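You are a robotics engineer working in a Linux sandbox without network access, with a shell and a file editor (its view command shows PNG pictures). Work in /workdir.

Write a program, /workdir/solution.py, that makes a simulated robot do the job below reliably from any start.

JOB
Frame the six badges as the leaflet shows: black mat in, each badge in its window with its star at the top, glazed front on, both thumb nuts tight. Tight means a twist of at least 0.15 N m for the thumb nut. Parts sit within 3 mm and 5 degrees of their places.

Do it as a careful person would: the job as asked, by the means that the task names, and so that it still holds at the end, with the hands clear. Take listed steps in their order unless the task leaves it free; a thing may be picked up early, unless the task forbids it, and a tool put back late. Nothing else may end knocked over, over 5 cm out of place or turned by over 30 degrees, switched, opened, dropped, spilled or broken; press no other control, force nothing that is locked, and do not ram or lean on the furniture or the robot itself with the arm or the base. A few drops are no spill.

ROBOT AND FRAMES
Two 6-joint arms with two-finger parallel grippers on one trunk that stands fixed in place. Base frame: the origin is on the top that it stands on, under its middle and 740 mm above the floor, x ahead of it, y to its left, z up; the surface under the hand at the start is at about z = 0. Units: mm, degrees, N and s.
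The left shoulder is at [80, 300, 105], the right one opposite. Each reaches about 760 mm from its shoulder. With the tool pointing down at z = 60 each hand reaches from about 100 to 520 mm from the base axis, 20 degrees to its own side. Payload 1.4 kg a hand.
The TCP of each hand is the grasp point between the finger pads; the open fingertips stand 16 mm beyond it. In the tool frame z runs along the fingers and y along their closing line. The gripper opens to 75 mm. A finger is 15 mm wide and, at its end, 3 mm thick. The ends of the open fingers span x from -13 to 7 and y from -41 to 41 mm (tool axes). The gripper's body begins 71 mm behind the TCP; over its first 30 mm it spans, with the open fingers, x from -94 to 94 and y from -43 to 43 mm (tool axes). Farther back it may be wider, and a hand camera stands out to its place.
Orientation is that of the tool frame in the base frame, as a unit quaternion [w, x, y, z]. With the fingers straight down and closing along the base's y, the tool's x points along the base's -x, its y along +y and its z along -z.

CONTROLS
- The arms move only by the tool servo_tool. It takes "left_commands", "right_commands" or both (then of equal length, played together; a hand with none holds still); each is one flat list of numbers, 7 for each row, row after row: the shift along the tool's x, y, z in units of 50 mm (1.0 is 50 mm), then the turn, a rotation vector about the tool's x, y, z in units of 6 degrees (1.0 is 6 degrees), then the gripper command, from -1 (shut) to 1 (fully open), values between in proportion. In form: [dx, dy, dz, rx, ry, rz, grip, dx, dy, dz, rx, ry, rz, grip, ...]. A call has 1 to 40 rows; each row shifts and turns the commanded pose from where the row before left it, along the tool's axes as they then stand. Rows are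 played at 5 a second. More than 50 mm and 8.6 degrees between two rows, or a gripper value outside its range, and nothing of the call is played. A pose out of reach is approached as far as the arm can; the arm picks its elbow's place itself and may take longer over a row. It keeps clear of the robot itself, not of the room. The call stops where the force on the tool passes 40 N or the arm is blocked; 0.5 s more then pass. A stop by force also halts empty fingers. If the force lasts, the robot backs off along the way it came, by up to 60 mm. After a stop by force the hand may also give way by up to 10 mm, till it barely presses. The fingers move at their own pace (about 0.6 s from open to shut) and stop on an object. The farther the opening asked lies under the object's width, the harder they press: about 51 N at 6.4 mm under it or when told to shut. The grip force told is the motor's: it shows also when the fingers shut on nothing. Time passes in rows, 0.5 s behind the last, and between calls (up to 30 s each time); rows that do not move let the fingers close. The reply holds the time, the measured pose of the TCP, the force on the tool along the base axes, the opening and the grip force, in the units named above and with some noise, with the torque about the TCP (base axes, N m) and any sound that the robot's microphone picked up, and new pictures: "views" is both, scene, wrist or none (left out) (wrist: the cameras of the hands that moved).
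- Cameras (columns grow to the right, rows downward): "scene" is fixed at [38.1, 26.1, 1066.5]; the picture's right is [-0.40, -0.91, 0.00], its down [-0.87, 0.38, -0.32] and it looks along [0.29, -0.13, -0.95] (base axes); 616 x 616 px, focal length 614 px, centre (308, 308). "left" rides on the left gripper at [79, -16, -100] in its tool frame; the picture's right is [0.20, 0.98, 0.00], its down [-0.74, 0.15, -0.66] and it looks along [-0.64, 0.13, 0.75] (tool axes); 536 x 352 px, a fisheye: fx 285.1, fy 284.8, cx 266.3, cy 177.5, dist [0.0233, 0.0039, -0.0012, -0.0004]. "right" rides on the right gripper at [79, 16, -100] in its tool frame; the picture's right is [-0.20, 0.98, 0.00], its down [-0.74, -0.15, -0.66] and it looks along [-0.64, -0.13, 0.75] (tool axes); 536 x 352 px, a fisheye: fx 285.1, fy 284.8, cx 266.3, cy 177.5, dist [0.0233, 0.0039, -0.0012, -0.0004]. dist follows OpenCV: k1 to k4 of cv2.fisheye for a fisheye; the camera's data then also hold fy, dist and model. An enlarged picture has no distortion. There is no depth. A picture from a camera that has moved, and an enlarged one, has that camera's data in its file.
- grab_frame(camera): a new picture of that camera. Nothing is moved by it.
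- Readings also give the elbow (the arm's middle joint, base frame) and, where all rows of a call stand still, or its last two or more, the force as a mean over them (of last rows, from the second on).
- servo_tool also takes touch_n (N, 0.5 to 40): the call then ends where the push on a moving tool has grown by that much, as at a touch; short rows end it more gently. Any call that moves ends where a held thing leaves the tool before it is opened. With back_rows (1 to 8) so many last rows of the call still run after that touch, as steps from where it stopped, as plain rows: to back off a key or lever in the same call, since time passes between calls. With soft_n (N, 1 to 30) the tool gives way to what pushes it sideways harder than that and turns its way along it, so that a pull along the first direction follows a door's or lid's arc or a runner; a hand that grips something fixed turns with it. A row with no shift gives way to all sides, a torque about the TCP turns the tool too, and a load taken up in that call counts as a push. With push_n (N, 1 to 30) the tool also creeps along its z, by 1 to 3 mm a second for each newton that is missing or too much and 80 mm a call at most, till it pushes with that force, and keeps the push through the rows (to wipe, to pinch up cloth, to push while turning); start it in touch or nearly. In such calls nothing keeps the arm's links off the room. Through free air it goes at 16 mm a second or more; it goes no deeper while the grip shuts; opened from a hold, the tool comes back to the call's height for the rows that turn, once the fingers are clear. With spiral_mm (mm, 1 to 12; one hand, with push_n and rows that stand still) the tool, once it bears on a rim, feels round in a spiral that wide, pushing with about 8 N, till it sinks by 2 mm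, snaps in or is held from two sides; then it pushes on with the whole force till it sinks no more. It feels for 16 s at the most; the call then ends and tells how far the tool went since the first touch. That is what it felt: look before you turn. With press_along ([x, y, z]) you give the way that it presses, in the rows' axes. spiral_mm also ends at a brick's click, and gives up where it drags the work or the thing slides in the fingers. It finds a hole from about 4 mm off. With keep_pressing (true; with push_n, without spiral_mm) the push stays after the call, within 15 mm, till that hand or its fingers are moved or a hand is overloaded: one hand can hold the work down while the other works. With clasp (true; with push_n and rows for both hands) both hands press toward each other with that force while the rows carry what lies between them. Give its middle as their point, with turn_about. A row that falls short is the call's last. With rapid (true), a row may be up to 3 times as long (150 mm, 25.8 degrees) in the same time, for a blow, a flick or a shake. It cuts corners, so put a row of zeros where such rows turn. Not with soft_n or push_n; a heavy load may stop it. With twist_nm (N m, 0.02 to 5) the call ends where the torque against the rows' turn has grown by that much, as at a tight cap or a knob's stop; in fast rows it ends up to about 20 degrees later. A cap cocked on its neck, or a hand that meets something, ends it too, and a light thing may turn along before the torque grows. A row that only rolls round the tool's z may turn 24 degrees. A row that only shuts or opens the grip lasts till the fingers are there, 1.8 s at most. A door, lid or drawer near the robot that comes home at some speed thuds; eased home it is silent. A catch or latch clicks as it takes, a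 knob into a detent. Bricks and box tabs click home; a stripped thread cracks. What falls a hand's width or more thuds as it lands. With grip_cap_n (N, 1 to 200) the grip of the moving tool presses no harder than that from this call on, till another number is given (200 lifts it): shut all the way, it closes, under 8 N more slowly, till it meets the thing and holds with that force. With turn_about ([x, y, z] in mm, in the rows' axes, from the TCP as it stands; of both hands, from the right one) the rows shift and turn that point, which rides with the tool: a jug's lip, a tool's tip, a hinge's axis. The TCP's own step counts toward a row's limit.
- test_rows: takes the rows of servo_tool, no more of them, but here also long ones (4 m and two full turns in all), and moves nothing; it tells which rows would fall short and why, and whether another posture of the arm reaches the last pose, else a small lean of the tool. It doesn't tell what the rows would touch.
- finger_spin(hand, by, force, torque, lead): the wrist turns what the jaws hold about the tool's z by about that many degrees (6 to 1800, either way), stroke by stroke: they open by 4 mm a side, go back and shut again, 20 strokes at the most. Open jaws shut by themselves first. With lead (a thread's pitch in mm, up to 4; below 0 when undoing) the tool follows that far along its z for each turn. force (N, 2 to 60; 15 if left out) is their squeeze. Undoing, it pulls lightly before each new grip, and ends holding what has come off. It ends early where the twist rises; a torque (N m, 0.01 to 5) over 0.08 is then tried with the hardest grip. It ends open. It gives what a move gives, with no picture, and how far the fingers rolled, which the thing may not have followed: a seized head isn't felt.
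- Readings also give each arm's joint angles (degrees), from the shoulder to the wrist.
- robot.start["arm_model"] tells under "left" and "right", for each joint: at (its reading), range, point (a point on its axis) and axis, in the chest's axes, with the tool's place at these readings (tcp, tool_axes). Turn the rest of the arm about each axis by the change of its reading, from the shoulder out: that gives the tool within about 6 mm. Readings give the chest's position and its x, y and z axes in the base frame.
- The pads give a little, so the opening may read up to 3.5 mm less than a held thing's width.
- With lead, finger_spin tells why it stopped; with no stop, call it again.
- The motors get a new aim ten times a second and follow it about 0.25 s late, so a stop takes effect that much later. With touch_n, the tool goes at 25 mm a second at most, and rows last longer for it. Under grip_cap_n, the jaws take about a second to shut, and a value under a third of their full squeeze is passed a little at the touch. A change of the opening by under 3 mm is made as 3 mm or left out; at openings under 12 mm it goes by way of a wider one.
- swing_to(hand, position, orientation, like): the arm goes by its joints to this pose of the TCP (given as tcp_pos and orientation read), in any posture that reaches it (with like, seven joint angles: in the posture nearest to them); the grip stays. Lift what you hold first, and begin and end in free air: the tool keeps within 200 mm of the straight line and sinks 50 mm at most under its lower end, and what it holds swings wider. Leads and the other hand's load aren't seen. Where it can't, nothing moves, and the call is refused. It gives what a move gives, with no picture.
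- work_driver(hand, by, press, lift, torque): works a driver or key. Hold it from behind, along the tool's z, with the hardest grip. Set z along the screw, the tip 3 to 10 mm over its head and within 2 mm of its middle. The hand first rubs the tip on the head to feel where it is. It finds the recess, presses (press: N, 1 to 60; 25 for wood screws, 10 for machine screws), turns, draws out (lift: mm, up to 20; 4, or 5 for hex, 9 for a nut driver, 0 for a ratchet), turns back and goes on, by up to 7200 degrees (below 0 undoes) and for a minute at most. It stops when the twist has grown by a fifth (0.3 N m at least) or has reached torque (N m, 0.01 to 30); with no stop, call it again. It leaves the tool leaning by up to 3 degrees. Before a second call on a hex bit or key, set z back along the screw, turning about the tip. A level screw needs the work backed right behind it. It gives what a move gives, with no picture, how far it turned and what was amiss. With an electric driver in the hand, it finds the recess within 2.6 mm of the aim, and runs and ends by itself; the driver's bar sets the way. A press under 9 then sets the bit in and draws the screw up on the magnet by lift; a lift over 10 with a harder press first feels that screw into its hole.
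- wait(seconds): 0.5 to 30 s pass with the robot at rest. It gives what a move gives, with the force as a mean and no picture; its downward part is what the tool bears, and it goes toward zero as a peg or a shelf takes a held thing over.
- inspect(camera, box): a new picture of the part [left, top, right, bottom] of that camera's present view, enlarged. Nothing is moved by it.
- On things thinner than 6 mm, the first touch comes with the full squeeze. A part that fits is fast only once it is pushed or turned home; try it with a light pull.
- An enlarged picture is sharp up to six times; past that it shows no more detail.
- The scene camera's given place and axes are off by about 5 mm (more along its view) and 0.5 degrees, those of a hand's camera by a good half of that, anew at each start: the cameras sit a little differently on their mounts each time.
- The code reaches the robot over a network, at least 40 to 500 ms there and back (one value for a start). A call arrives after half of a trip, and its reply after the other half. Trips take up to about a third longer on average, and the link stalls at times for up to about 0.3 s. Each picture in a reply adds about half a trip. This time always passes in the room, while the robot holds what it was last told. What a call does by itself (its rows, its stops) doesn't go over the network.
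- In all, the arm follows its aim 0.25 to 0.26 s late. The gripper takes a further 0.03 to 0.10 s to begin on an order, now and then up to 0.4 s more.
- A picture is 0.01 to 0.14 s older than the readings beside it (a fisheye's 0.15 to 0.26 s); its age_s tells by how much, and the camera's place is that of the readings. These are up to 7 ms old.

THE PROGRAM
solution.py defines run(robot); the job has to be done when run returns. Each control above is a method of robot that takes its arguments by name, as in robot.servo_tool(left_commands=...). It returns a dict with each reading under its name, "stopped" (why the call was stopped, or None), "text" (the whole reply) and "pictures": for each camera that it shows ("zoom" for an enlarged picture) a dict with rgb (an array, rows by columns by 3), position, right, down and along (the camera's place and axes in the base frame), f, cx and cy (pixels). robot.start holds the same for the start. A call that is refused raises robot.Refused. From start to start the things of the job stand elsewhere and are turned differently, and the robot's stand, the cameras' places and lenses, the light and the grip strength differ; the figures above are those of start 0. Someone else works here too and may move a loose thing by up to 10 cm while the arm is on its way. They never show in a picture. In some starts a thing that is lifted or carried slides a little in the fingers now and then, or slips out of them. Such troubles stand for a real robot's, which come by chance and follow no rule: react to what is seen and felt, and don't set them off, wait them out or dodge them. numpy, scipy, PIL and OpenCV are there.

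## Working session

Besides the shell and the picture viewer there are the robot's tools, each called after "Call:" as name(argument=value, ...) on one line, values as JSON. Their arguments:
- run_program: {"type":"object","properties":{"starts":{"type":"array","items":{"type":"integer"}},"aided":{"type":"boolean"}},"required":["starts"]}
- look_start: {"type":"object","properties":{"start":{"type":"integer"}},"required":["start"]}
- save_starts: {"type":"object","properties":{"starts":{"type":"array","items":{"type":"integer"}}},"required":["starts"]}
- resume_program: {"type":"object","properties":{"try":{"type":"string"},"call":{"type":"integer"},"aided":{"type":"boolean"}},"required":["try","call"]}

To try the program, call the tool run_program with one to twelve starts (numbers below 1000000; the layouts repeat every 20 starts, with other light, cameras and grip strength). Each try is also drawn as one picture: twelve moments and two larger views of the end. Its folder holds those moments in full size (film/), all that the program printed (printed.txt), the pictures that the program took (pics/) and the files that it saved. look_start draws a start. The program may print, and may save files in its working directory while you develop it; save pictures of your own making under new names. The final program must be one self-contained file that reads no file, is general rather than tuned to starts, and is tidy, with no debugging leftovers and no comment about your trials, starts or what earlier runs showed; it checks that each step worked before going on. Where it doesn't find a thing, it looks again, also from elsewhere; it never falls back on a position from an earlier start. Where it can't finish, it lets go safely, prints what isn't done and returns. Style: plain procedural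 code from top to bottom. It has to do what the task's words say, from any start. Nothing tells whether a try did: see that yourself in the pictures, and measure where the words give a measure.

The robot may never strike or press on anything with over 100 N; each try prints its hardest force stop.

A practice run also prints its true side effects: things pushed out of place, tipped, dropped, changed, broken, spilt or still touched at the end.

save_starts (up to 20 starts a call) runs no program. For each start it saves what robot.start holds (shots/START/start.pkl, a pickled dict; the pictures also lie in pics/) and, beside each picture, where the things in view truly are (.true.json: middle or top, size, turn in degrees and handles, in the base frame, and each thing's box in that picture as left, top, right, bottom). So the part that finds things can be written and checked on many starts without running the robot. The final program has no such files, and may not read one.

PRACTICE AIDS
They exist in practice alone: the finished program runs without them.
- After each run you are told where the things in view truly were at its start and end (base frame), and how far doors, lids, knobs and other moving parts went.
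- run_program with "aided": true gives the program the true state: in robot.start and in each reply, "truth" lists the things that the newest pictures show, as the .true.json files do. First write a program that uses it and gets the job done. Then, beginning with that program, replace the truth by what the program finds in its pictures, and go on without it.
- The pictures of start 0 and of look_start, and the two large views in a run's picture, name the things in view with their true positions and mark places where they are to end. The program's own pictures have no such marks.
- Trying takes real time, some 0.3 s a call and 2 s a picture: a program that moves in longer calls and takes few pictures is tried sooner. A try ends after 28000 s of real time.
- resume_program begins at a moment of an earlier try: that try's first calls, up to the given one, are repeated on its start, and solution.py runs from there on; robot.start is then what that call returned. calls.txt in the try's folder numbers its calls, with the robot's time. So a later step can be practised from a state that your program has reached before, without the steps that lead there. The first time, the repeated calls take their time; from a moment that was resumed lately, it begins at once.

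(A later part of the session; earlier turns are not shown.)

View /workdir/tmp/a.png

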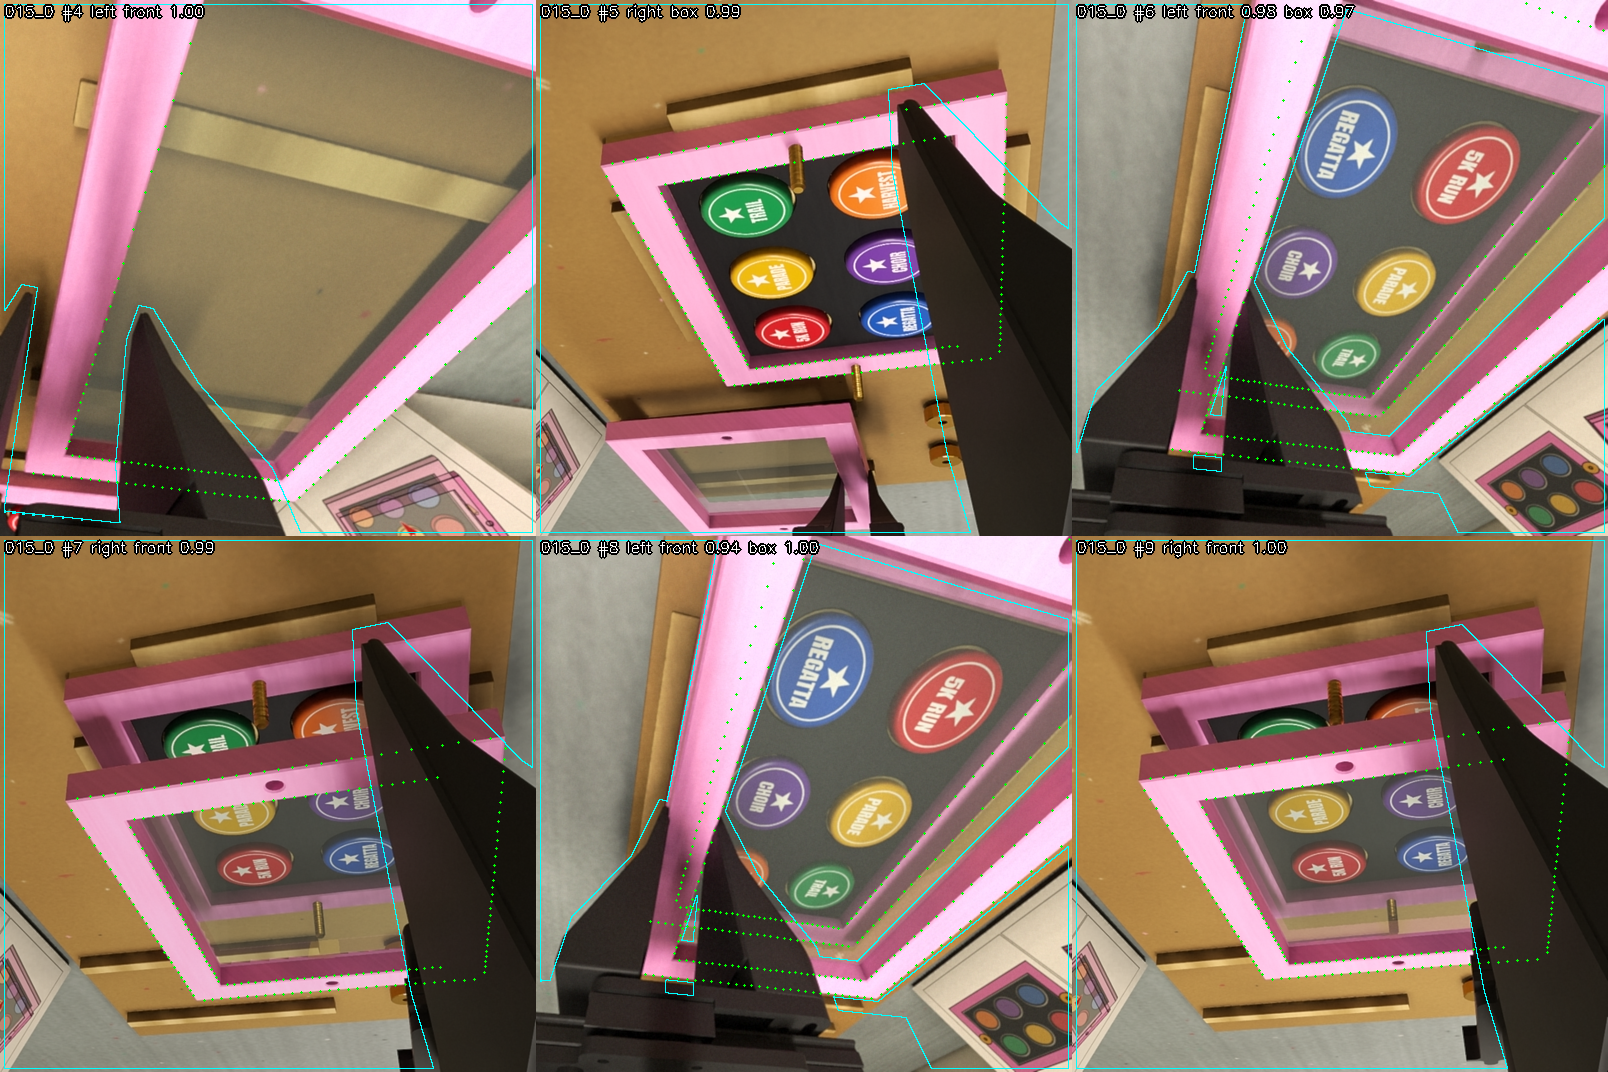

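```bash
cd /workdir; ls; ls src dev runs; wc -l src/*; cat src/a_base.py src/b_motion.py
```

```text
__pycache__
dev
pics
runs
shots
solution.py
src
start0
tmp
dev:
build.sh
c1.py
c2.py
c3.py
e2.py
e3.py
e4.py
e5.py
e6.py
f1.py
g1.py
g2.py
geo.py
hooks.py
k1.py
k2.py
kin.py
lib0.py
mont.py
off.py
show.py
t1.py
t2.py
t3.py
t4.py
t5.py
x1.py
x2.py
x3.py
x4.py

runs:
002_start9
003_start0
004_start0
005_start9
006_start0
006_start10
006_start6
007_start0
007_start10
007_start6
008_start0
008_start6
009_start0
009_start12
009_start3
010_start0
010_start12
010_start3
011_start0
011_start1
011_start12
011_start3
012_start0
012_start1
012_start12
012_start3
013_start0
013_start1
014_start0
015_start0

src:
a_base.py
b_motion.py
c_vision.py
d_find.py
e_handle.py
f_steps.py
  188 src/a_base.py
  129 src/b_motion.py
  301 src/c_vision.py
  194 src/d_find.py
  206 src/e_handle.py
   74 src/f_steps.py
 1092 total
"""Frames six badges in the shadow box: mat, badges, glazed front, two thumb nuts.

Units are mm and degrees. A pose is a 4 x 4 matrix in the base frame. A thing's own
frame lies in the middle of its top face, with z up and x toward the top of the picture.
"""
import cv2
import numpy as np
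from scipy.optimize import least_squares

# The leaflet: the badges in the order of its steps, each with its window's place in the mat.
WINDOWS = {"green": (31, -61), "yellow": (31, 0), "red": (31, 61),
           "orange": (-31, -61), "purple": (-31, 0), "blue": (-31, 61)}
HUES = {"red": 357, "orange": 29, "yellow": 50, "green": 142, "blue": 217, "purple": 272}

# The kit.
FRAME_OUTER, FRAME_INNER, MAT_HALF = (85, 115), (65, 95), (64, 94)
BOX_TOP, BOX_DEPTH, BOARD_TOP, CHAMFER = 27.0, 13.0, 9.0, 1.5
STUD_Y, STUD_HEIGHT = 105.0, 23.0
WINDOW_RADIUS, BADGE_RADIUS = 23.0, 22.0
NUT_RADIUS, NUT_GRIP, BORE_RADIUS = 11.88, 9.4, 3.2
RING_RADII, STAR_OFFSET, STAR_RADII = (17.4, 18.4), 7.2, (7.4, 2.8)
THICKNESS = {"box": 18.0, "front": 15.0, "mat": 3.0, "badge": 8.0, "nut": 14.0}
SIZES = {"box": 115, "front": 115, "mat": 94, "badge": 22, "nut": 12}  # from the middle to the end

# The robot.
SIDE = {"left": 1, "right": -1}
JOINTS = [0, 1, 3, 4, 5, 6]
FRICTION = np.array([0.4, 1.6, 1.15, 1.1, 1.15, 1.05])  # how far each joint trails its aim
SAG = np.array([0, 0, 0.35, 0, 0, 0])
FINGERTIP, TRUNK_RADIUS = 16.0, 80.0
# For each kind of thing: the opening with which to come down, its width in the grip, and the squeeze.
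GRIPS = {"mat": (36, 18, 25), "badge": (57, 44, 25), "front": (40, 20, 50), "nut": (40, 24, 25)}
HOVER = {"mat": 18, "badge": 17, "front": 30, "nut": 22}  # how far above its place a thing is lined up
CLEAR_HEIGHT = 62.0  # above the studs, the highest things on the board

robot = None
arms = {}
things = {}  # name -> the pose in which it was last seen


# ---------------------------------------------------------------- poses

def pose(position=(0, 0, 0), turn=(0, 0, 0)):
    result = np.eye(4)
    result[:3, :3] = cv2.Rodrigues(np.radians(np.array(turn, float)))[0]
    result[:3, 3] = position
    return result


def inverse(frame):
    return np.linalg.inv(frame)


def carry(frame, points):
    return np.asarray(points, float) @ frame[:3, :3].T + frame[:3, 3]


def difference(to, start):
    """The shift and the turn, along the base axes, that lead from start to to."""
    turn = cv2.Rodrigues(to[:3, :3] @ start[:3, :3].T)[0].ravel()
    return np.r_[to[:3, 3] - start[:3, 3], np.degrees(turn)]


def moved(frame, shift=(0, 0, 0), turn=(0, 0, 0)):
    """The frame shifted along the base axes and turned about its own origin."""
    result = pose(turn=turn) @ frame
    result[:3, 3] = frame[:3, 3] + shift
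    return result


def raised(frame, height):
    return moved(frame, (0, 0, height))


def yaw_of(frame):
    return np.degrees(np.arctan2(frame[1, 0], frame[0, 0]))


def tilt_of(frame):
    return np.degrees(np.arccos(min(1.0, abs(frame[2, 2]))))


def levelled(frame):
    return pose(frame[:3, 3], (0, 0, yaw_of(frame)))


def wrapped(angle, period=360):
    return (angle + period / 2) % period - period / 2


def heading(angle):
    return np.array([np.cos(np.radians(angle)), np.sin(np.radians(angle)), 0.0])


def hand_pose(tips, yaw, tilt=0.0):
    """The tool pointing down with its fingertips at tips. Its camera looks toward yaw,
    and the fingers point forward by tilt."""
    return pose(tips, (0, 0, yaw)) @ pose(turn=(0, 180 - tilt, 0)) @ pose((0, 0, -FINGERTIP))


def kind_of(name):
    return "badge" if name in WINDOWS else name.split()[-1]


# ---------------------------------------------------------------- the arms' geometry

def set_up_arm(hand):
    start = robot.start
    model, chest = start["arm_model"][hand], np.array(start["chest position"])
    axes = np.array(model["axis"])[JOINTS]
    u, _, vt = np.linalg.svd(np.array(model["tool_axes"]).T)
    rest = pose(np.array(model["tcp"]) + chest)
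    rest[:3, :3] = u @ vt
    at = np.array(model["at"])[JOINTS]
    mount = inverse(rest) @ camera_pose(start["pictures"][hand])
    arms[hand] = {
        "at": at, "range": np.array(model["range"])[JOINTS], "rest": rest,
        "points": np.array(model["point"])[JOINTS] + chest,
        "axes": axes / np.linalg.norm(axes, axis=1)[:, None],
        "stated mount": mount, "mount": mount, "offsets": np.zeros(6), "base": np.eye(4),
        "joints": at, "slack": np.zeros(6), "grip": 1.0, "gap": start[hand + "_finger_gap"],
        "held": None, "in hand": None, "taken from": None, "parked": False,
        "spread": [30, 30, 15, 4, 4, 6]}


def chain(hand, joints):
    """The tool's pose as the robot reads it at these joint angles, and its Jacobian."""
    arm, frame, axes, points = arms[hand], np.eye(4), [], []
    for axis, point, angle in zip(arm["axes"], arm["points"], joints - arm["at"]):
        axes.append(frame[:3, :3] @ axis)
        points.append(carry(frame, point))
        link = pose(turn=axis * angle)
        link[:3, 3] = point - link[:3, :3] @ point
        frame = frame @ link
    frame = frame @ arm["rest"]
    shifts = np.radians(np.cross(axes, frame[:3, 3] - np.array(points)))
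    return frame, np.hstack([shifts, axes]).T


def unchain(hand, frame, joints):
    """The joint angles at which the robot reads this pose, or None."""
    for _ in range(30):
        now, jacobian = chain(hand, joints)
        error = difference(frame, now)
        if np.abs(error).max() < 2e-3:
            return joints
        step = np.linalg.solve(jacobian.T @ jacobian + 1e-4 * np.eye(6), jacobian.T @ error)
        joints = joints + step * min(1.0, 25 / np.abs(step).max())
    return None


def tool(hand, joints=None):
    """Where the tool truly is, after calibration."""
    arm = arms[hand]
    return arm["base"] @ chain(hand, (arm["joints"] if joints is None else joints) + arm["offsets"])[0]


def bearing(hand, point):
    """The direction and the distance of a point from the arm's upright axis."""
    x, y = point[:2] - carry(arms[hand]["base"], arms[hand]["points"][0])[:2]
    return np.degrees(np.arctan2(y, x)), np.hypot(x, y)


def solve(hand, frame, margin=2.0):
    """The joint readings that truly bring the tool to this pose, or None if it is out of reach."""
    arm = arms[hand]
    frame = inverse(arm["base"]) @ frame
    azimuth = np.degrees(np.arctan2(*(frame[:3, 3] - arm["points"][0])[1::-1]))
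    roll = wrapped(yaw_of(frame) + 180 - azimuth)
    guess = np.array([azimuth * arm["axes"][0, 2], 25, 90, 65, 90, roll * arm["axes"][5, 2]])
    joints = unchain(hand, frame, guess)
    if joints is None:
        return None
    joints = joints - arm["offsets"]
    low, high = arm["range"].T
    return joints if np.all((joints > low + margin) & (joints < high - margin)) and joints[2] > 25 else None


def solve_leaning(hand, frame, margin=2.0):
    """As solve, but the fingers may point outward as far as the reach demands."""
    outward = heading(bearing(hand, frame[:3, 3])[0] - 90)
    for lean in range(0, 41, 1):
        joints = solve(hand, moved(frame, turn=outward * lean), margin)
        if joints is not None:
            return joints
    raise RuntimeError(f"the {hand} hand cannot reach {frame[:3, 3].round()}")


# ---------------------------------------------------------------- moving

def take_readings(reply):
    for hand, arm in arms.items():
        w, *vector = reply[hand + "_orientation"]
        size = max(np.linalg.norm(vector), 1e-9)
        frame = pose(reply[hand + "_tcp_pos"], np.array(vector) / size * np.degrees(2 * np.arctan2(size, w)))
        read = np.array(reply[hand + "_joint angles"])[JOINTS]
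        joints = unchain(hand, frame, read)
        arm["joints"] = read if joints is None else joints
        arm["gap"] = reply[hand + "_finger_gap"]
    return reply


def send(hand, rows, **options):
    for first in range(0, len(rows), 40):
        commands = [float(value) for row in rows[first:first + 40] for value in (*row, arms[hand]["grip"])]
        reply = take_readings(robot.servo_tool(**{hand + "_commands": commands}, **options))
        if reply["stopped"]:
            arms[hand]["slack"] = SAG / FRICTION
            break
    return reply


def follow(hand, path, **options):
    """Leads the joints through path. Each aim runs ahead of its joint by the friction's share."""
    arm, rows = arms[hand], []
    joints = arm["joints"]
    aim = chain(hand, joints - SAG + arm["slack"] * FRICTION)[0]
    for goal in path:
        arm["slack"] = np.where(np.abs(goal - joints) > 0.01, np.sign(goal - joints), arm["slack"])
        step = difference(chain(hand, goal - SAG + arm["slack"] * FRICTION)[0], aim)
        count = int(max(np.linalg.norm(step[:3]) / 48, np.linalg.norm(step[3:]) / 8.3)) + 1
        for _ in range(count):
            rows.append(np.r_[step[:3] @ aim[:3, :3] / 50, step[3:] @ aim[:3, :3] / 6] / count)
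            aim = moved(aim, step[:3] / count, step[3:] / count)
        joints = goal
    arm["parked"] = False
    return send(hand, rows, **options)


def line(hand, start, end, stride):
    """Joint angles along the straight way between two poses, stride mm apart."""
    step = difference(end, start)
    count = int(max(np.linalg.norm(step[:3]) / stride, np.linalg.norm(step[3:5]) / 5)) + 1
    path = [solve_leaning(hand, moved(start, step[:3] * share, step[3:] * share))
            for share in np.linspace(0, 1, count + 1)[1:]]
    return path


def underhang(hand, frame):
    """How far the fingertips, or what they hold, reach below the TCP in this pose."""
    arm = arms[hand]
    points = [(-7, 0, FINGERTIP), (7, 0, FINGERTIP)]
    if arm["held"]:
        points = np.vstack([points, carry(arm["in hand"], np.vstack(solids(arm["held"])))])
    return frame[2, 3] - carry(frame, points)[:, 2].min()


def travel(hand, goal):
    """Goes to goal up, across and down, with the other hand out of the way."""
    other = "left" if hand == "right" else "right"
    if not arms[other]["parked"]:
        park(other)
    go_over(hand, goal)


def go_over(hand, goal):
    start = tool(hand)
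    ends = [raised(frame, max(0, CLEAR_HEIGHT + underhang(hand, frame) - frame[2, 3])) for frame in (start, goal)]
    step = difference(goal, start)
    if np.linalg.norm(step[:2]) < 15 and np.linalg.norm(step[3:]) < 10:
        path = line(hand, start, goal, 8)
    else:
        path = line(hand, start, ends[0], 12)
        first, last = path[-1], solve_leaning(hand, ends[1])
        count = int(max(np.linalg.norm(step[:2]) / 28, np.abs(last - first).max() / 7)) + 1
        for share in np.linspace(0, 1, count + 1)[1:]:
            between = tool(hand, first + share * (last - first))
            between[:3, 3] = ends[0][:3, 3] + share * (ends[1][:3, 3] - ends[0][:3, 3])
            path.append(solve_leaning(hand, between))
        path += line(hand, ends[1], goal, 12)
    expect_free(follow(hand, path + path[-1:]))


def expect_free(reply):
    if reply["stopped"]:
        raise RuntimeError(f"a move was stopped: {reply['stopped']}")


def park(hand):
    go_over(hand, hand_pose((270, SIDE[hand] * 390, 100), SIDE[hand] * 15))
    arms[hand]["parked"] = True


def settle(hand, goal, within, tries, lever=0):
    """Brings the tool exactly to goal. Every joint backs off and comes in slowly from the side
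    from which it will go on down, so that friction and backlash are the same each time."""
    arm = arms[hand]
    joints = solve_leaning(hand, goal, 3.0)
    down = np.linalg.solve(chain(hand, joints + arm["offsets"])[1], [0, 0, -1, 0, 0, 0])
    back = np.where(np.abs(down) > 0.02, np.sign(down), 1) * [0.8, 0.5, 0.7, 0.7, 0.8, 1.0]
    for attempt in range(tries):
        end = joints if attempt < 2 else (joints + arm["joints"]) / 2
        path = line(hand, tool(hand), tool(hand, end - back), 8)
        expect_free(follow(hand, path + [end - back * share for share in (1, 0.9, 0.7, 0.5, 0.3, 0.15, 0.05, 0)]))
        error = difference(tool(hand, joints), tool(hand))
        if attempt > 0 and error[2] < -3.5:
            raise RuntimeError(f"something is in the way of the {hand} hand")
        if np.hypot(np.linalg.norm(error[:2]), lever * np.radians(error[5])) < within and abs(error[2]) < within + 1.2:
            break
    return error


def sink(hand, height, stride=2.0, **options):
    """Moves straight down (or up) until the TCP is at this height."""
    start = tool(hand)
    path = line(hand, start, raised(start, height - start[2, 3]), stride)
    for joints in path:
        joints[[0, 4, 5]] = arms[hand]["joints"][[0, 4, 5]]
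    return follow(hand, path, **options)


def set_gap(hand, gap, force=None):
    arms[hand]["grip"] = float(np.clip(gap / 37.5 - 1, -1, 1))
    options = {"grip_cap_n": force} if force else {}
    return send(hand, [np.zeros(6)] * 2, **options)
```

```bash
cd /workdir; cat src/c_vision.py
```

```text
# ---------------------------------------------------------------- pictures

def camera_pose(picture):
    u, _, vt = np.linalg.svd(np.array([picture["right"], picture["down"], picture["along"]]).T)
    frame = pose(picture["position"])
    frame[:3, :3] = u @ vt
    return frame


def project(picture, points):
    """Pixel places and depths of points in an enlarged picture."""
    local = carry(inverse(picture["pose"]), points)
    depth = np.maximum(local[..., 2], 1.0)
    return local[..., :2] / depth[..., None] * picture["f"] + (picture["cx"], picture["cy"]), depth


def sample(image, places):
    places = np.clip(places, -1e4, 1e4).astype(np.float32)
    return cv2.remap(image, places[..., 0], places[..., 1], cv2.INTER_LINEAR)


def zoom_box(camera, points):
    """The part of the camera's plain view that holds these points."""
    data = robot.start["pictures"][camera]
    frame = camera_pose(data) if camera == "scene" else tool(camera) @ arms[camera]["mount"]
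    local = carry(inverse(frame), points)
    aside = np.hypot(local[:, 0], local[:, 1]) + 1e-9
    angle = np.arctan2(aside, local[:, 2])
    spread = angle * (1 + data["dist"][0] * angle ** 2) if "dist" in data else np.tan(np.minimum(angle, 1.4))
    places = local[:, :2] * (data["f"] * spread / aside)[:, None] + (data["cx"], data["cy"])
    size = np.array(data["rgb"].shape[1::-1])
    border = np.array([0 if camera == "scene" else 45, 0])
    low = np.clip(places.min(0), border, size - border - 40)
    high = np.clip(places.max(0), low + 40, size - border)
    return [int(value) for value in (*low, *high)]


def look(camera, points):
    """An enlarged picture of these points, with its true pose and the pixels that the hand leaves free."""
    picture = dict(robot.inspect(camera=camera, box=zoom_box(camera, points))["pictures"]["zoom"])
    picture["pose"] = camera_pose(picture)
    picture["free"] = np.pad(np.ones(np.array(picture["rgb"].shape[:2]) - 8, np.float32), 4)
    picture["colour"] = cv2.GaussianBlur(picture["rgb"].astype(np.float32), (0, 0), 0.7)
    if camera != "scene":
        arm = arms[camera]
        picture["pose"] = tool(camera) @ arm["mount"]
        cover(picture, tool(camera), gripper_solids(arm["gap"]))
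    return picture


def cover(picture, frame, pieces):
    """Marks what these convex pieces hide."""
    free = picture["free"].copy()
    for corners in pieces:
        places, _ = project(picture, carry(frame, corners))
        cv2.fillConvexPoly(free, cv2.convexHull(np.clip(places, -2e4, 2e4).astype(np.int32)), 0)
    picture["free"] = free


def block(x, y, z):
    return np.array([(a, b, c) for a in x for b in y for c in z], float)


def gripper_solids(gap):
    pieces = [block((-40, 10), (-52, 52), (-100, -68))]
    for side in (-1, 1):
        tip = block((-8, 8), side * (gap / 2 + np.array([-1, 4.5])), (17,))
        middle = block((-36, 9), side * (gap / 2 + np.array([-1, 12])), (-22,))
        root = block((-36, 10), side * (gap / 2 + np.array([-1, 24])), (-50, -72))
        pieces += [np.vstack([tip, middle]), np.vstack([middle, root])]
    return pieces


# ---------------------------------------------------------------- what the things look like

def arc(radius, z=0.0, centre=(0, 0), count=40):
    """Points of a circle, with their tangents."""
    angle = (np.arange(count) + 0.5) * 2 * np.pi / count
    cos, sin = np.cos(angle), np.sin(angle)
    return np.c_[centre[0] + radius * cos, centre[1] + radius * sin, np.full(count, z), -sin, cos, 0 * cos]


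def stretch(start, end, count):
    """Points of a straight edge, with their tangents."""
    start, along = np.array(start, float), np.subtract(end, start)
    shares = (np.arange(count) + 1.0) / (count + 1)
    return np.c_[start + np.outer(shares, along), np.tile(along / np.linalg.norm(along), (count, 1))]


def reverse(edge):
    return edge * [1, 1, 1, -1, -1, -1]


def rectangle(half, z=0.0, count=30):
    corners = [(x * half[0], y * half[1], z) for x, y in ((-1, -1), (1, -1), (1, 1), (-1, 1), (-1, -1))]
    return np.vstack([stretch(start, end, count) for start, end in zip(corners, corners[1:])])


def star_corners():
    angle = np.arange(10) * np.pi / 5
    radius = np.tile(STAR_RADII, 5)
    return np.c_[STAR_OFFSET + radius * np.cos(angle), radius * np.sin(angle), np.zeros(10)]


def solids(name):
    """Convex pieces that enclose a thing."""
    kind = kind_of(name)
    heights = (0, -THICKNESS[kind])
    if kind == "mat":
        return [block((-65, 65), (-95, 95), heights)]
    if kind in ("box", "front"):
        return [block(x, y, heights) for side in (-1, 1) for x, y in (
            ((side * 64, side * 86), (-116, 116)), ((-86, 86), (side * 94, side * 116)))]
    radius = BADGE_RADIUS if kind == "badge" else NUT_RADIUS
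    return [np.vstack([arc(radius + 0.5, z, count=16)[:, :3] for z in heights])]


def outward(edge):
    return np.c_[edge[:, 4], -edge[:, 3], edge[:, 5]]


def facing(edge, eye):
    """How far the upright face under each point of an edge is turned toward the eye, from -1 to 1."""
    sight = eye - edge[:, :3]
    return (sight * outward(edge)).sum(1) / np.linalg.norm(sight, axis=1)


def outline(shape, eye):
    """The edges that show from eye, in the thing's frame, each with the marked side on its left."""
    if shape in ("box", "front"):
        edge = np.vstack([rectangle(FRAME_OUTER), reverse(rectangle(FRAME_INNER))])
        edge = edge[np.abs(facing(edge, eye) - 0.07) > 0.08]
        chamfer_shows = ((eye - edge[:, :3]) * (outward(edge) + (0, 0, 1))).sum(1) > 0
        edge[:, :3] -= CHAMFER * np.where(chamfer_shows[:, None], (0, 0, 1), outward(edge))
        return edge
    if shape == "mat":
        windows = [reverse(arc(WINDOW_RADIUS, -0.6, middle)) for middle in WINDOWS.values()]
        edge = np.vstack([rectangle(MAT_HALF, -0.6), *windows])
        return edge[facing(edge, eye) < 0]
    if shape == "window":
        edge = reverse(arc(WINDOW_RADIUS, -0.6, count=120))
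        return edge[facing(edge, eye) < 0]
    if shape == "nut":
        rim, foot, bore = arc(NUT_RADIUS, -0.5), arc(NUT_RADIUS, -NUT_GRIP), arc(BORE_RADIUS, count=30)
        return np.vstack([rim[facing(rim, eye) < 0], reverse(rim[facing(rim, eye) > 0.2]),
                          foot[facing(foot, eye) > 0.1], bore[facing(bore, eye) < 0.1]])
    ring = [arc(RING_RADII[1], count=60), reverse(arc(RING_RADII[0], count=60))]
    star = star_corners()
    points = [stretch(start, end, 3) for start, end in zip(star, np.roll(star, -1, 0))]
    return np.vstack(ring + (points if shape == "badge" else []))


def marking(colour, shape):
    """A grey picture in which the marked side of a shape's edges is the brighter one."""
    red, green, blue = np.moveaxis(colour, 2, 0)
    if shape in ("box", "front"):
        return np.log(blue + 20) * 2 + 8 * (blue - green) / (red + green + blue + 30)
    if shape in ("mat", "window"):
        return -np.log(red + green + 20)
    if shape == "nut":
        return np.log((red + 8) / (blue + 8)) * 2
    return np.minimum(np.minimum(red, green), blue) / 100


# ---------------------------------------------------------------- measuring a pose from edges

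def find_edges(picture, grey, points, tangents, reach):
    """Searches across each expected edge. Gives the places found, the search directions and the contrasts."""
    places, depth = project(picture, points)
    along = project(picture, points + 0.1 * tangents)[0] - places
    along /= np.linalg.norm(along, axis=1)[:, None] + 1e-9
    across = np.c_[-along[:, 1], along[:, 0]]
    span = np.clip(reach * picture["f"] / depth, 2, 70)[:, None]
    steps = np.arange(-np.ceil(span.max()) - 3, np.ceil(span.max()) + 3.1, 0.5)
    lanes = [places[:, None] + steps[:, None] * across[:, None] + side * along[:, None] for side in (-1.5, 0, 1.5)]
    colour = sum(sample(picture["colour"], lane) for lane in lanes) / 3
    level = sum(sample(grey, lane) for lane in lanes) / 3
    free = sample(picture["free"], lanes[1]) > 0.99
    contrast = (level[:, :-8] - level[:, 8:]) * (free[:, :-8] & free[:, 8:])
    steep = np.maximum(np.linalg.norm(colour[:, 2:-6] - colour[:, 6:-2], axis=2), 30 * (level[:, 2:-6] - level[:, 6:-2]))
    steps = steps[4:-4]
    score = steep * np.clip(contrast / 0.2, 0, 1) * (1 - 0.5 * (steps / span) ** 2) * (np.abs(steps) <= span)
    row, best = np.arange(len(points)), np.clip(score.argmax(1), 1, len(steps) - 2)
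    before, peak, after = (steep[row, best + k] for k in (-1, 0, 1))
    offset = steps[best] + 0.25 * np.clip((before - after) / np.minimum(before - 2 * peak + after, -1e-6), -2, 2)
    shows = free[:, len(steps) // 2 + 4] & (depth > 20)
    return places + offset[:, None] * across, across, shows, np.where(score[row, best] > 4, contrast[row, best], 0)


def fit(pictures, shape, guess, spread, reach):
    """Refines a guessed pose, good to about spread, on the edges within reach mm of it.
    Gives the pose and the share of the expected edges that it agrees with."""
    greys = [marking(picture["colour"], shape) for picture in pictures]
    frame, doubt = guess, np.diag(1 / np.array(spread, float) ** 2)
    for stage in [reach * 0.6 ** k for k in range(12) if reach * 0.6 ** k > 0.5] + [0.5, 0.4]:
        found = []
        for picture, grey in zip(pictures, greys):
            edge = outline(shape, carry(inverse(frame), picture["pose"][:3, 3]))
            places, across, shows, contrast = find_edges(
                picture, grey, carry(frame, edge[:, :3]), edge[:, 3:] @ frame[:3, :3].T, stage)
            found.append((picture, edge[shows, :3], places[shows], across[shows], contrast[shows] > 0.1))
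        for _ in range(4):
            normal, pull, agreed = doubt.copy(), doubt @ difference(guess, frame), []
            for picture, points, places, across, sharp in found:
                points = carry(frame, points)
                now, depth = project(picture, points)
                miss = ((places - now) * across).sum(1)
                lean = ((now - (picture["cx"], picture["cy"])) * across).sum(1)
                slope = np.c_[across * picture["f"], -lean] / depth[:, None] @ picture["pose"][:3, :3].T
                rows = np.c_[slope, np.radians(np.cross(points - frame[:3, 3], slope))]
                tolerance = np.maximum(0.5, 0.3 * stage * picture["f"] / depth)
                weight = sharp / (tolerance ** 2 + miss ** 2) / 4
                normal += rows.T @ (rows * weight[:, None])
                pull += rows.T @ (weight * miss)
                agreed.append(sharp & (np.abs(miss) < 2 * tolerance))
            step = np.linalg.solve(normal, pull)
            frame = moved(frame, step[:3], step[3:])
    agreed = np.concatenate(agreed)
    return frame, agreed.sum() / max(len(agreed), 0.3 * len(edge))


def measure(pictures, shape, guess, spread, reach):
    """As fit, but searches farther afield if few edges agree."""
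    best = fit(pictures, shape, guess, spread, reach)
    if best[1] < 0.85:
        wide = fit(pictures, shape, guess, 2 * np.array(spread), 2.2 * reach)
        best = wide if wide[1] > best[1] + 0.05 else best
    return best


# ---------------------------------------------------------------- spotting things in a view from above

def from_above(picture, image, centre, half, step):
    """The image as it would show from straight above on the level plane through centre."""
    axis = np.arange(-half, half + 0.01, step)
    grid = np.stack(np.meshgrid(axis, axis, [0], indexing="ij"), -1)[:, :, 0] + centre
    places, depth = project(picture, grid)
    blur = np.clip(0.35 * step * picture["f"] / depth[len(axis) // 2, len(axis) // 2], 0.3, 3)
    free = sample(picture["free"], places) * (depth > 20)
    return sample(cv2.GaussianBlur(image, (0, 0), blur), places), free, grid


def stencil(kind, step, yaw):
    """Where a thing turned by yaw shows its mark, and where it does not."""
    size = 23 if kind in ("badge", "nut") else 160
    axis = np.arange(-(size // step), size // step + 1) * step
    x, y = np.meshgrid(axis, axis, indexing="ij")
    radius = np.hypot(x, y)
    cos, sin, _ = heading(yaw)
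    x, y = np.abs(x * cos + y * sin), np.abs(y * cos - x * sin)
    if kind == "badge":
        return np.abs(radius - np.mean(RING_RADII)) < 0.8, np.abs(radius - 22) < 1
    if kind == "nut":
        return radius < 11, np.abs(radius - 19) < 4
    if kind == "mat":
        inside = np.minimum(MAT_HALF[0] - x, MAT_HALF[1] - y)
        window = np.hypot(x - 31, np.minimum(y, np.abs(y - 61)))
        return (inside > 0) & (window > WINDOW_RADIUS), (window < WINDOW_RADIUS - 3) | (np.abs(inside + 8) < 6)
    rail = np.abs(np.minimum(FRAME_OUTER[0] - x, FRAME_OUTER[1] - y) - 10)
    return rail < 10, (rail > 12) & (rail < 26)


def mark_from_above(picture, kind, centre, half, step):
    colour, free, grid = from_above(picture, picture["colour"], centre, half, step)
    red, green, blue = np.moveaxis(colour, 2, 0)
    if kind == "badge":
        white = cv2.morphologyEx(colour.min(2), cv2.MORPH_TOPHAT, np.ones((5, 5)))
        mark = np.clip(cv2.dilate(white, np.ones((3, 3))) / 50, 0, 1)
    elif kind == "nut":
        brass = marking(colour, "nut")
        ground = cv2.medianBlur(np.uint8(np.clip(brass * 60, 90, 255)), 81) / 60
        mark = np.clip((brass - ground - 0.15) / 0.3, 0, 1)
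    elif kind == "mat":
        mark = np.clip((120 - colour.max(2)) / 50, 0, 1) * np.clip((45 - np.abs(red - blue)) / 20, 0, 1)
    else:
        mark = np.clip(np.maximum(20 * (np.minimum(red, blue) - green) / (red + green + blue + 30),
                                  (blue - 225) / 20), 0, 1)
    return mark.astype(np.float32), free.astype(np.float32), grid


def candidates(picture, kind, centre, half, count):
    """The likeliest poses of things of this kind, at the height of centre and within half of it."""
    step, margin, yaws = (0.7, 25, [0]) if kind in ("badge", "nut") else (3.0, 130, range(-90, 90, 4))
    mark, free, grid = mark_from_above(picture, kind, centre, half + margin, step)
    scores = []
    for yaw in yaws:
        marked, plain = ((part / part.sum()).astype(np.float32) for part in stencil(kind, step, yaw))
        scores.append(cv2.filter2D((1.5 * mark - 0.5) * free, -1, marked, borderType=cv2.BORDER_CONSTANT)
                      - cv2.filter2D(mark * free, -1, plain, borderType=cv2.BORDER_CONSTANT))
    score, turn = np.max(scores, 0), np.argmax(scores, 0)
    score[np.abs(grid - centre).max(2) > half] = 0
    result = []
    for _ in range(count):
        best = np.unravel_index(score.argmax(), score.shape)
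        if score[best] < 0.1:
            break
        result.append(pose(grid[best], (0, 0, yaws[turn[best]])))
        score[np.linalg.norm(grid - grid[best], axis=2) < margin] = 0
    return result
```

```bash
cd /workdir; cat src/d_find.py
```

```text
# ---------------------------------------------------------------- recognising things

def face(picture, frame, points):
    """The colours at points of a thing's top face, and whether they show."""
    places = project(picture, carry(frame, points))[0][None]
    return sample(picture["colour"], places)[0], sample(picture["free"], places)[0] > 0.99


def disc_points(radius, step):
    axis = np.arange(-radius, radius + 0.01, step)
    points = block(axis, axis, [0])
    return points[np.hypot(points[:, 0], points[:, 1]) < radius]


def read_badge(picture, frame):
    """The badge's colour, and its pose with x toward the star; None if no star shows."""
    points = disc_points(16.5, 0.5)
    colours, shows = face(picture, frame, points)
    if shows.mean() < 0.5:
        return None, None
    white = colours.min(1)
    low, high = np.percentile(white[shows], (30, 95))
    ground = np.median(colours[shows & (white <= low)], axis=0)
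    white = np.clip((white - low) / max(high - low, 20), 0, 1)
    scores = []
    for yaw in range(0, 360, 3):
        local = carry(pose(turn=(0, 0, -yaw)), points)
        from_star = np.hypot(local[:, 0] - STAR_OFFSET, local[:, 1])
        core, around = shows & (from_star < 3), shows & (from_star > 6) & (local[:, 0] > 1.5)
        scores.append(white[core].sum() / max(core.sum(), 60) - white[around].sum() / max(around.sum(), 60))
    hue, saturation, _ = cv2.cvtColor(ground[None, None] / 255, cv2.COLOR_RGB2HSV)[0, 0]
    if max(scores) < 0.6 or saturation < 0.3:
        return None, None
    name = min(HUES, key=lambda colour: abs(wrapped(hue - HUES[colour])))
    return name, frame @ pose(turn=(0, 0, 3 * int(np.argmax(scores))))


def is_box(picture, frame):
    """The box has a pale floor where the front has dim glass."""
    floor, shows = face(picture, frame, block(range(-45, 46, 9), range(-75, 76, 9), [-BOX_DEPTH]))
    rail, rail_shows = face(picture, frame, rectangle((75, 105))[:, :3])
    if shows.sum() < 10 or rail_shows.sum() < 10:
        return None
    return np.median(floor[shows, 1]) > 0.83 * np.median(rail[rail_shows, 1])


def recognise(picture, kind, guess, spread):
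    """Measures a candidate. Gives its name and pose, or two Nones if it is not of that kind."""
    if kind == "badge":
        frame, share = fit([picture], "ring", guess, spread, 3)
        name, frame = read_badge(picture, frame) if share > 0.6 else (None, None)
        return (name, fit([picture], "badge", frame, spread, 0.8)[0]) if name else (None, None)
    frame, share = (fit if kind == "nut" else measure)([picture], kind, guess, spread, 5 if kind == "nut" else 12)
    if kind == "mat" and 0.4 < share < 0.85:
        shifted = [fit([picture], kind, frame @ pose((0, y, 0)), spread, 5) for y in (-61, 61)]
        frame, share = max([(frame, share), *shifted], key=lambda result: result[1])
    if share < 0.6 or (kind in ("box", "front") and is_box(picture, frame) != (kind == "box")):
        return None, None
    return kind, frame


def spot(picture, name, centre, half, spread):
    """Looks for a thing within half of centre and notes it, with any other badge that shows."""
    kind, seen = kind_of(name), False
    heights = {"badge": (centre[2], 23, 11), "nut": (centre[2],)}.get(kind, (centre[2], centre[2] - 12))
    for height in heights:
        for guess in candidates(picture, kind, np.r_[centre[:2], height], half, {"badge": 6, "nut": 8}.get(kind, 2)):
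            found, frame = recognise(picture, kind, guess, spread)
            if found in WINDOWS or (found and not seen):
                turn = 0 if kind == "badge" else wrapped(yaw_of(frame), 180) - yaw_of(frame)
                things[found] = frame @ pose(turn=(0, 0, turn))
                seen = seen or found == name
        if seen:
            return True
    return False


def around(centre, radius):
    return arc(radius, centre[2], centre[:2], 12)[:, :3]


def nearest_hand(point):
    return min(arms, key=lambda hand: bearing(hand, point)[1])


def view_pose(hand, centre, roll=0.0, height=100.0):
    """A pose from which the hand's camera looks down on centre, clear of the leaflet behind the box."""
    azimuth, distance = bearing(hand, centre)
    tips = np.r_[centre[:2], height] - heading(azimuth) * (distance - np.clip(distance, 190, 490))
    if "box" in things:
        tips[0] = min(tips[0], things["box"][0, 3] + 125)
    return hand_pose(tips, azimuth + roll)


def look_for(hand, name, centre, half, roll=0.0):
    if arms[hand]["gap"] < 70:
        set_gap(hand, 75)
    travel(hand, view_pose(hand, centre, roll))
    size = half + (25 if kind_of(name) in ("badge", "nut") else 110)
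    return spot(look(hand, around(centre, size)), name, centre, half, arms[hand]["spread"])


def search(name):
    """Finds a thing: where it was last seen, then with the scene camera, then hand over the whole table."""
    height = {"box": BOX_TOP, "front": 34}.get(name, 22)
    if name in things:
        centre = things[name][:3, 3]
        if look_for(nearest_hand(centre), name, centre, 110):
            return
    for hand in arms:
        if not arms[hand]["parked"]:
            park(hand)
    middle = things["box"][:2, 3] if "box" in things else (330, 0)
    likely = {"box": 0, "front": 260, "nut": 260}.get(name, -260)
    for y in sorted((-260, 0, 260), key=lambda y: abs(y - likely)):
        centre = np.array([middle[0], middle[1] + y, height], float)
        if spot(look("scene", around(centre, 260)), name, centre, 230, [40, 40, 10, 1, 1, 6]):
            return
    grid = [(x, y) for y in range(-390, 391, 130) for x in (-30, 100, -160)]
    for roll in (0, 60):
        for x, y in sorted(grid, key=lambda place: abs(place[1] - likely)):
            centre = np.array([max(170, middle[0] + x), middle[1] + y, height], float)
            hand = nearest_hand(centre)
            if look_for(hand, name, centre, 110, roll * SIDE[hand]):
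                return
    raise RuntimeError(f"the {name} is nowhere to be seen")


# ---------------------------------------------------------------- calibration on the box

def fingertip_sightings(hand):
    """Each fingertip's apex in the tool frame, with the ray along which the camera sees it."""
    arm, frame = arms[hand], tool(hand)
    apexes = [np.array([6.7, side * (arm["gap"] / 2 + 1.55), 15]) for side in (-1, 1)]
    picture = look(hand, carry(frame, block((-3, 17), (-50, 50), [15])))
    brightness, result = picture["colour"].max(2), []
    for apex in apexes:
        up = np.cross((0, 1, 0), apex - arm["mount"][:3, 3])
        aside, along = np.meshgrid(np.arange(-9, 9, 0.1), np.arange(-14, 10, 0.1))
        points = apex + aside[..., None] * (0, 1, 0) + along[..., None] * up / np.linalg.norm(up)
        patch = sample(brightness, project(picture, carry(frame, points))[0])
        finger, ground = np.percentile(patch[:40], 10), np.median(patch)
        _, labels, boxes, _ = cv2.connectedComponentsWithStats(np.uint8(patch < 0.6 * finger + 0.4 * ground))
        dark = labels == 1 + boxes[1:, 4].argmax()
        top = np.flatnonzero(dark.sum(1) >= 5).max()
        if ground > 1.5 * finger and 30 < top < len(patch) - 5 and dark[top - 14:top - 4].sum() < 400:
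            seen = points[top, int(round(np.nonzero(dark[top - 14:top - 4])[1].mean()))]
            ray = carry(inverse(arm["mount"]), seen)
            result.append((apex, ray / np.linalg.norm(ray)))
    return result


def adjust(hand, views, tips):
    """Fits the joints' zero points, the arm's footing and the camera's mount. Gives each view's misfit."""
    arm = arms[hand]
    usual = np.array([3] * 6 + [30, 30, 10, 0.5, 0.5] + [3, 3, 3, 0.3, 0.3, 0.3])

    def misfits(values):
        arm["offsets"], arm["base"] = values[:6], pose(values[6:9], (*values[9:11], 0))
        arm["mount"] = moved(arm["stated mount"], values[11:14], values[14:17])
        result = [difference(tool(hand, joints) @ arm["mount"] @ seen, things["box"]) / [1, 1, 0.7, 0.2, 0.2, 0.2]
                  for joints, seen in views]
        result += [np.cross(carry(inverse(arm["mount"]), apex), ray) / 0.15 for apex, ray in tips]
        return np.concatenate(result + [values / usual])

    best = least_squares(misfits, np.zeros(len(usual)), loss="soft_l1", f_scale=2)
    return np.abs(misfits(best.x)[:6 * len(views)]).reshape(-1, 6).max(1)


def calibrate(hand):
    """The joints read some degrees wrong, so the hand first measures itself against the box and its own fingers."""
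    arm, views, tips = arms[hand], [], []
    for back, roll, height in ((0, 0, 110), (-10, 75, 85), (-20, -75, 110), (70, 20, 135), (-45, 0, 70),
                               (20, 40, 120), (20, -40, 90), (0, -20, 130)):
        box = things["box"]
        centre = box[:3, 3]
        travel(hand, view_pose(hand, centre - heading(bearing(hand, centre)[0]) * back, roll, height))
        if len(tips) < 4:
            tips += fingertip_sightings(hand)
        picture = look(hand, carry(box, rectangle((100, 130))[:, :3]))
        if spot(picture, "box", centre, 30 if views else 90, [30, 30, 15, 4, 4, 6]):
            views.append((arm["joints"], inverse(picture["pose"]) @ things["box"]))
            things["box"] = box
            misfits = adjust(hand, views, tips)
            if len(views) >= 4 and misfits.max() > 5:
                del views[misfits.argmax()]
                adjust(hand, views, tips)
        if len(views) >= 5 and len(tips) >= 2:
            break
    if len(views) < 4 or len(tips) < 2:
        raise RuntimeError(f"the {hand} hand could not be calibrated")
    arm["spread"] = [20, 20, 6, 1.5, 1.5, 6]
```

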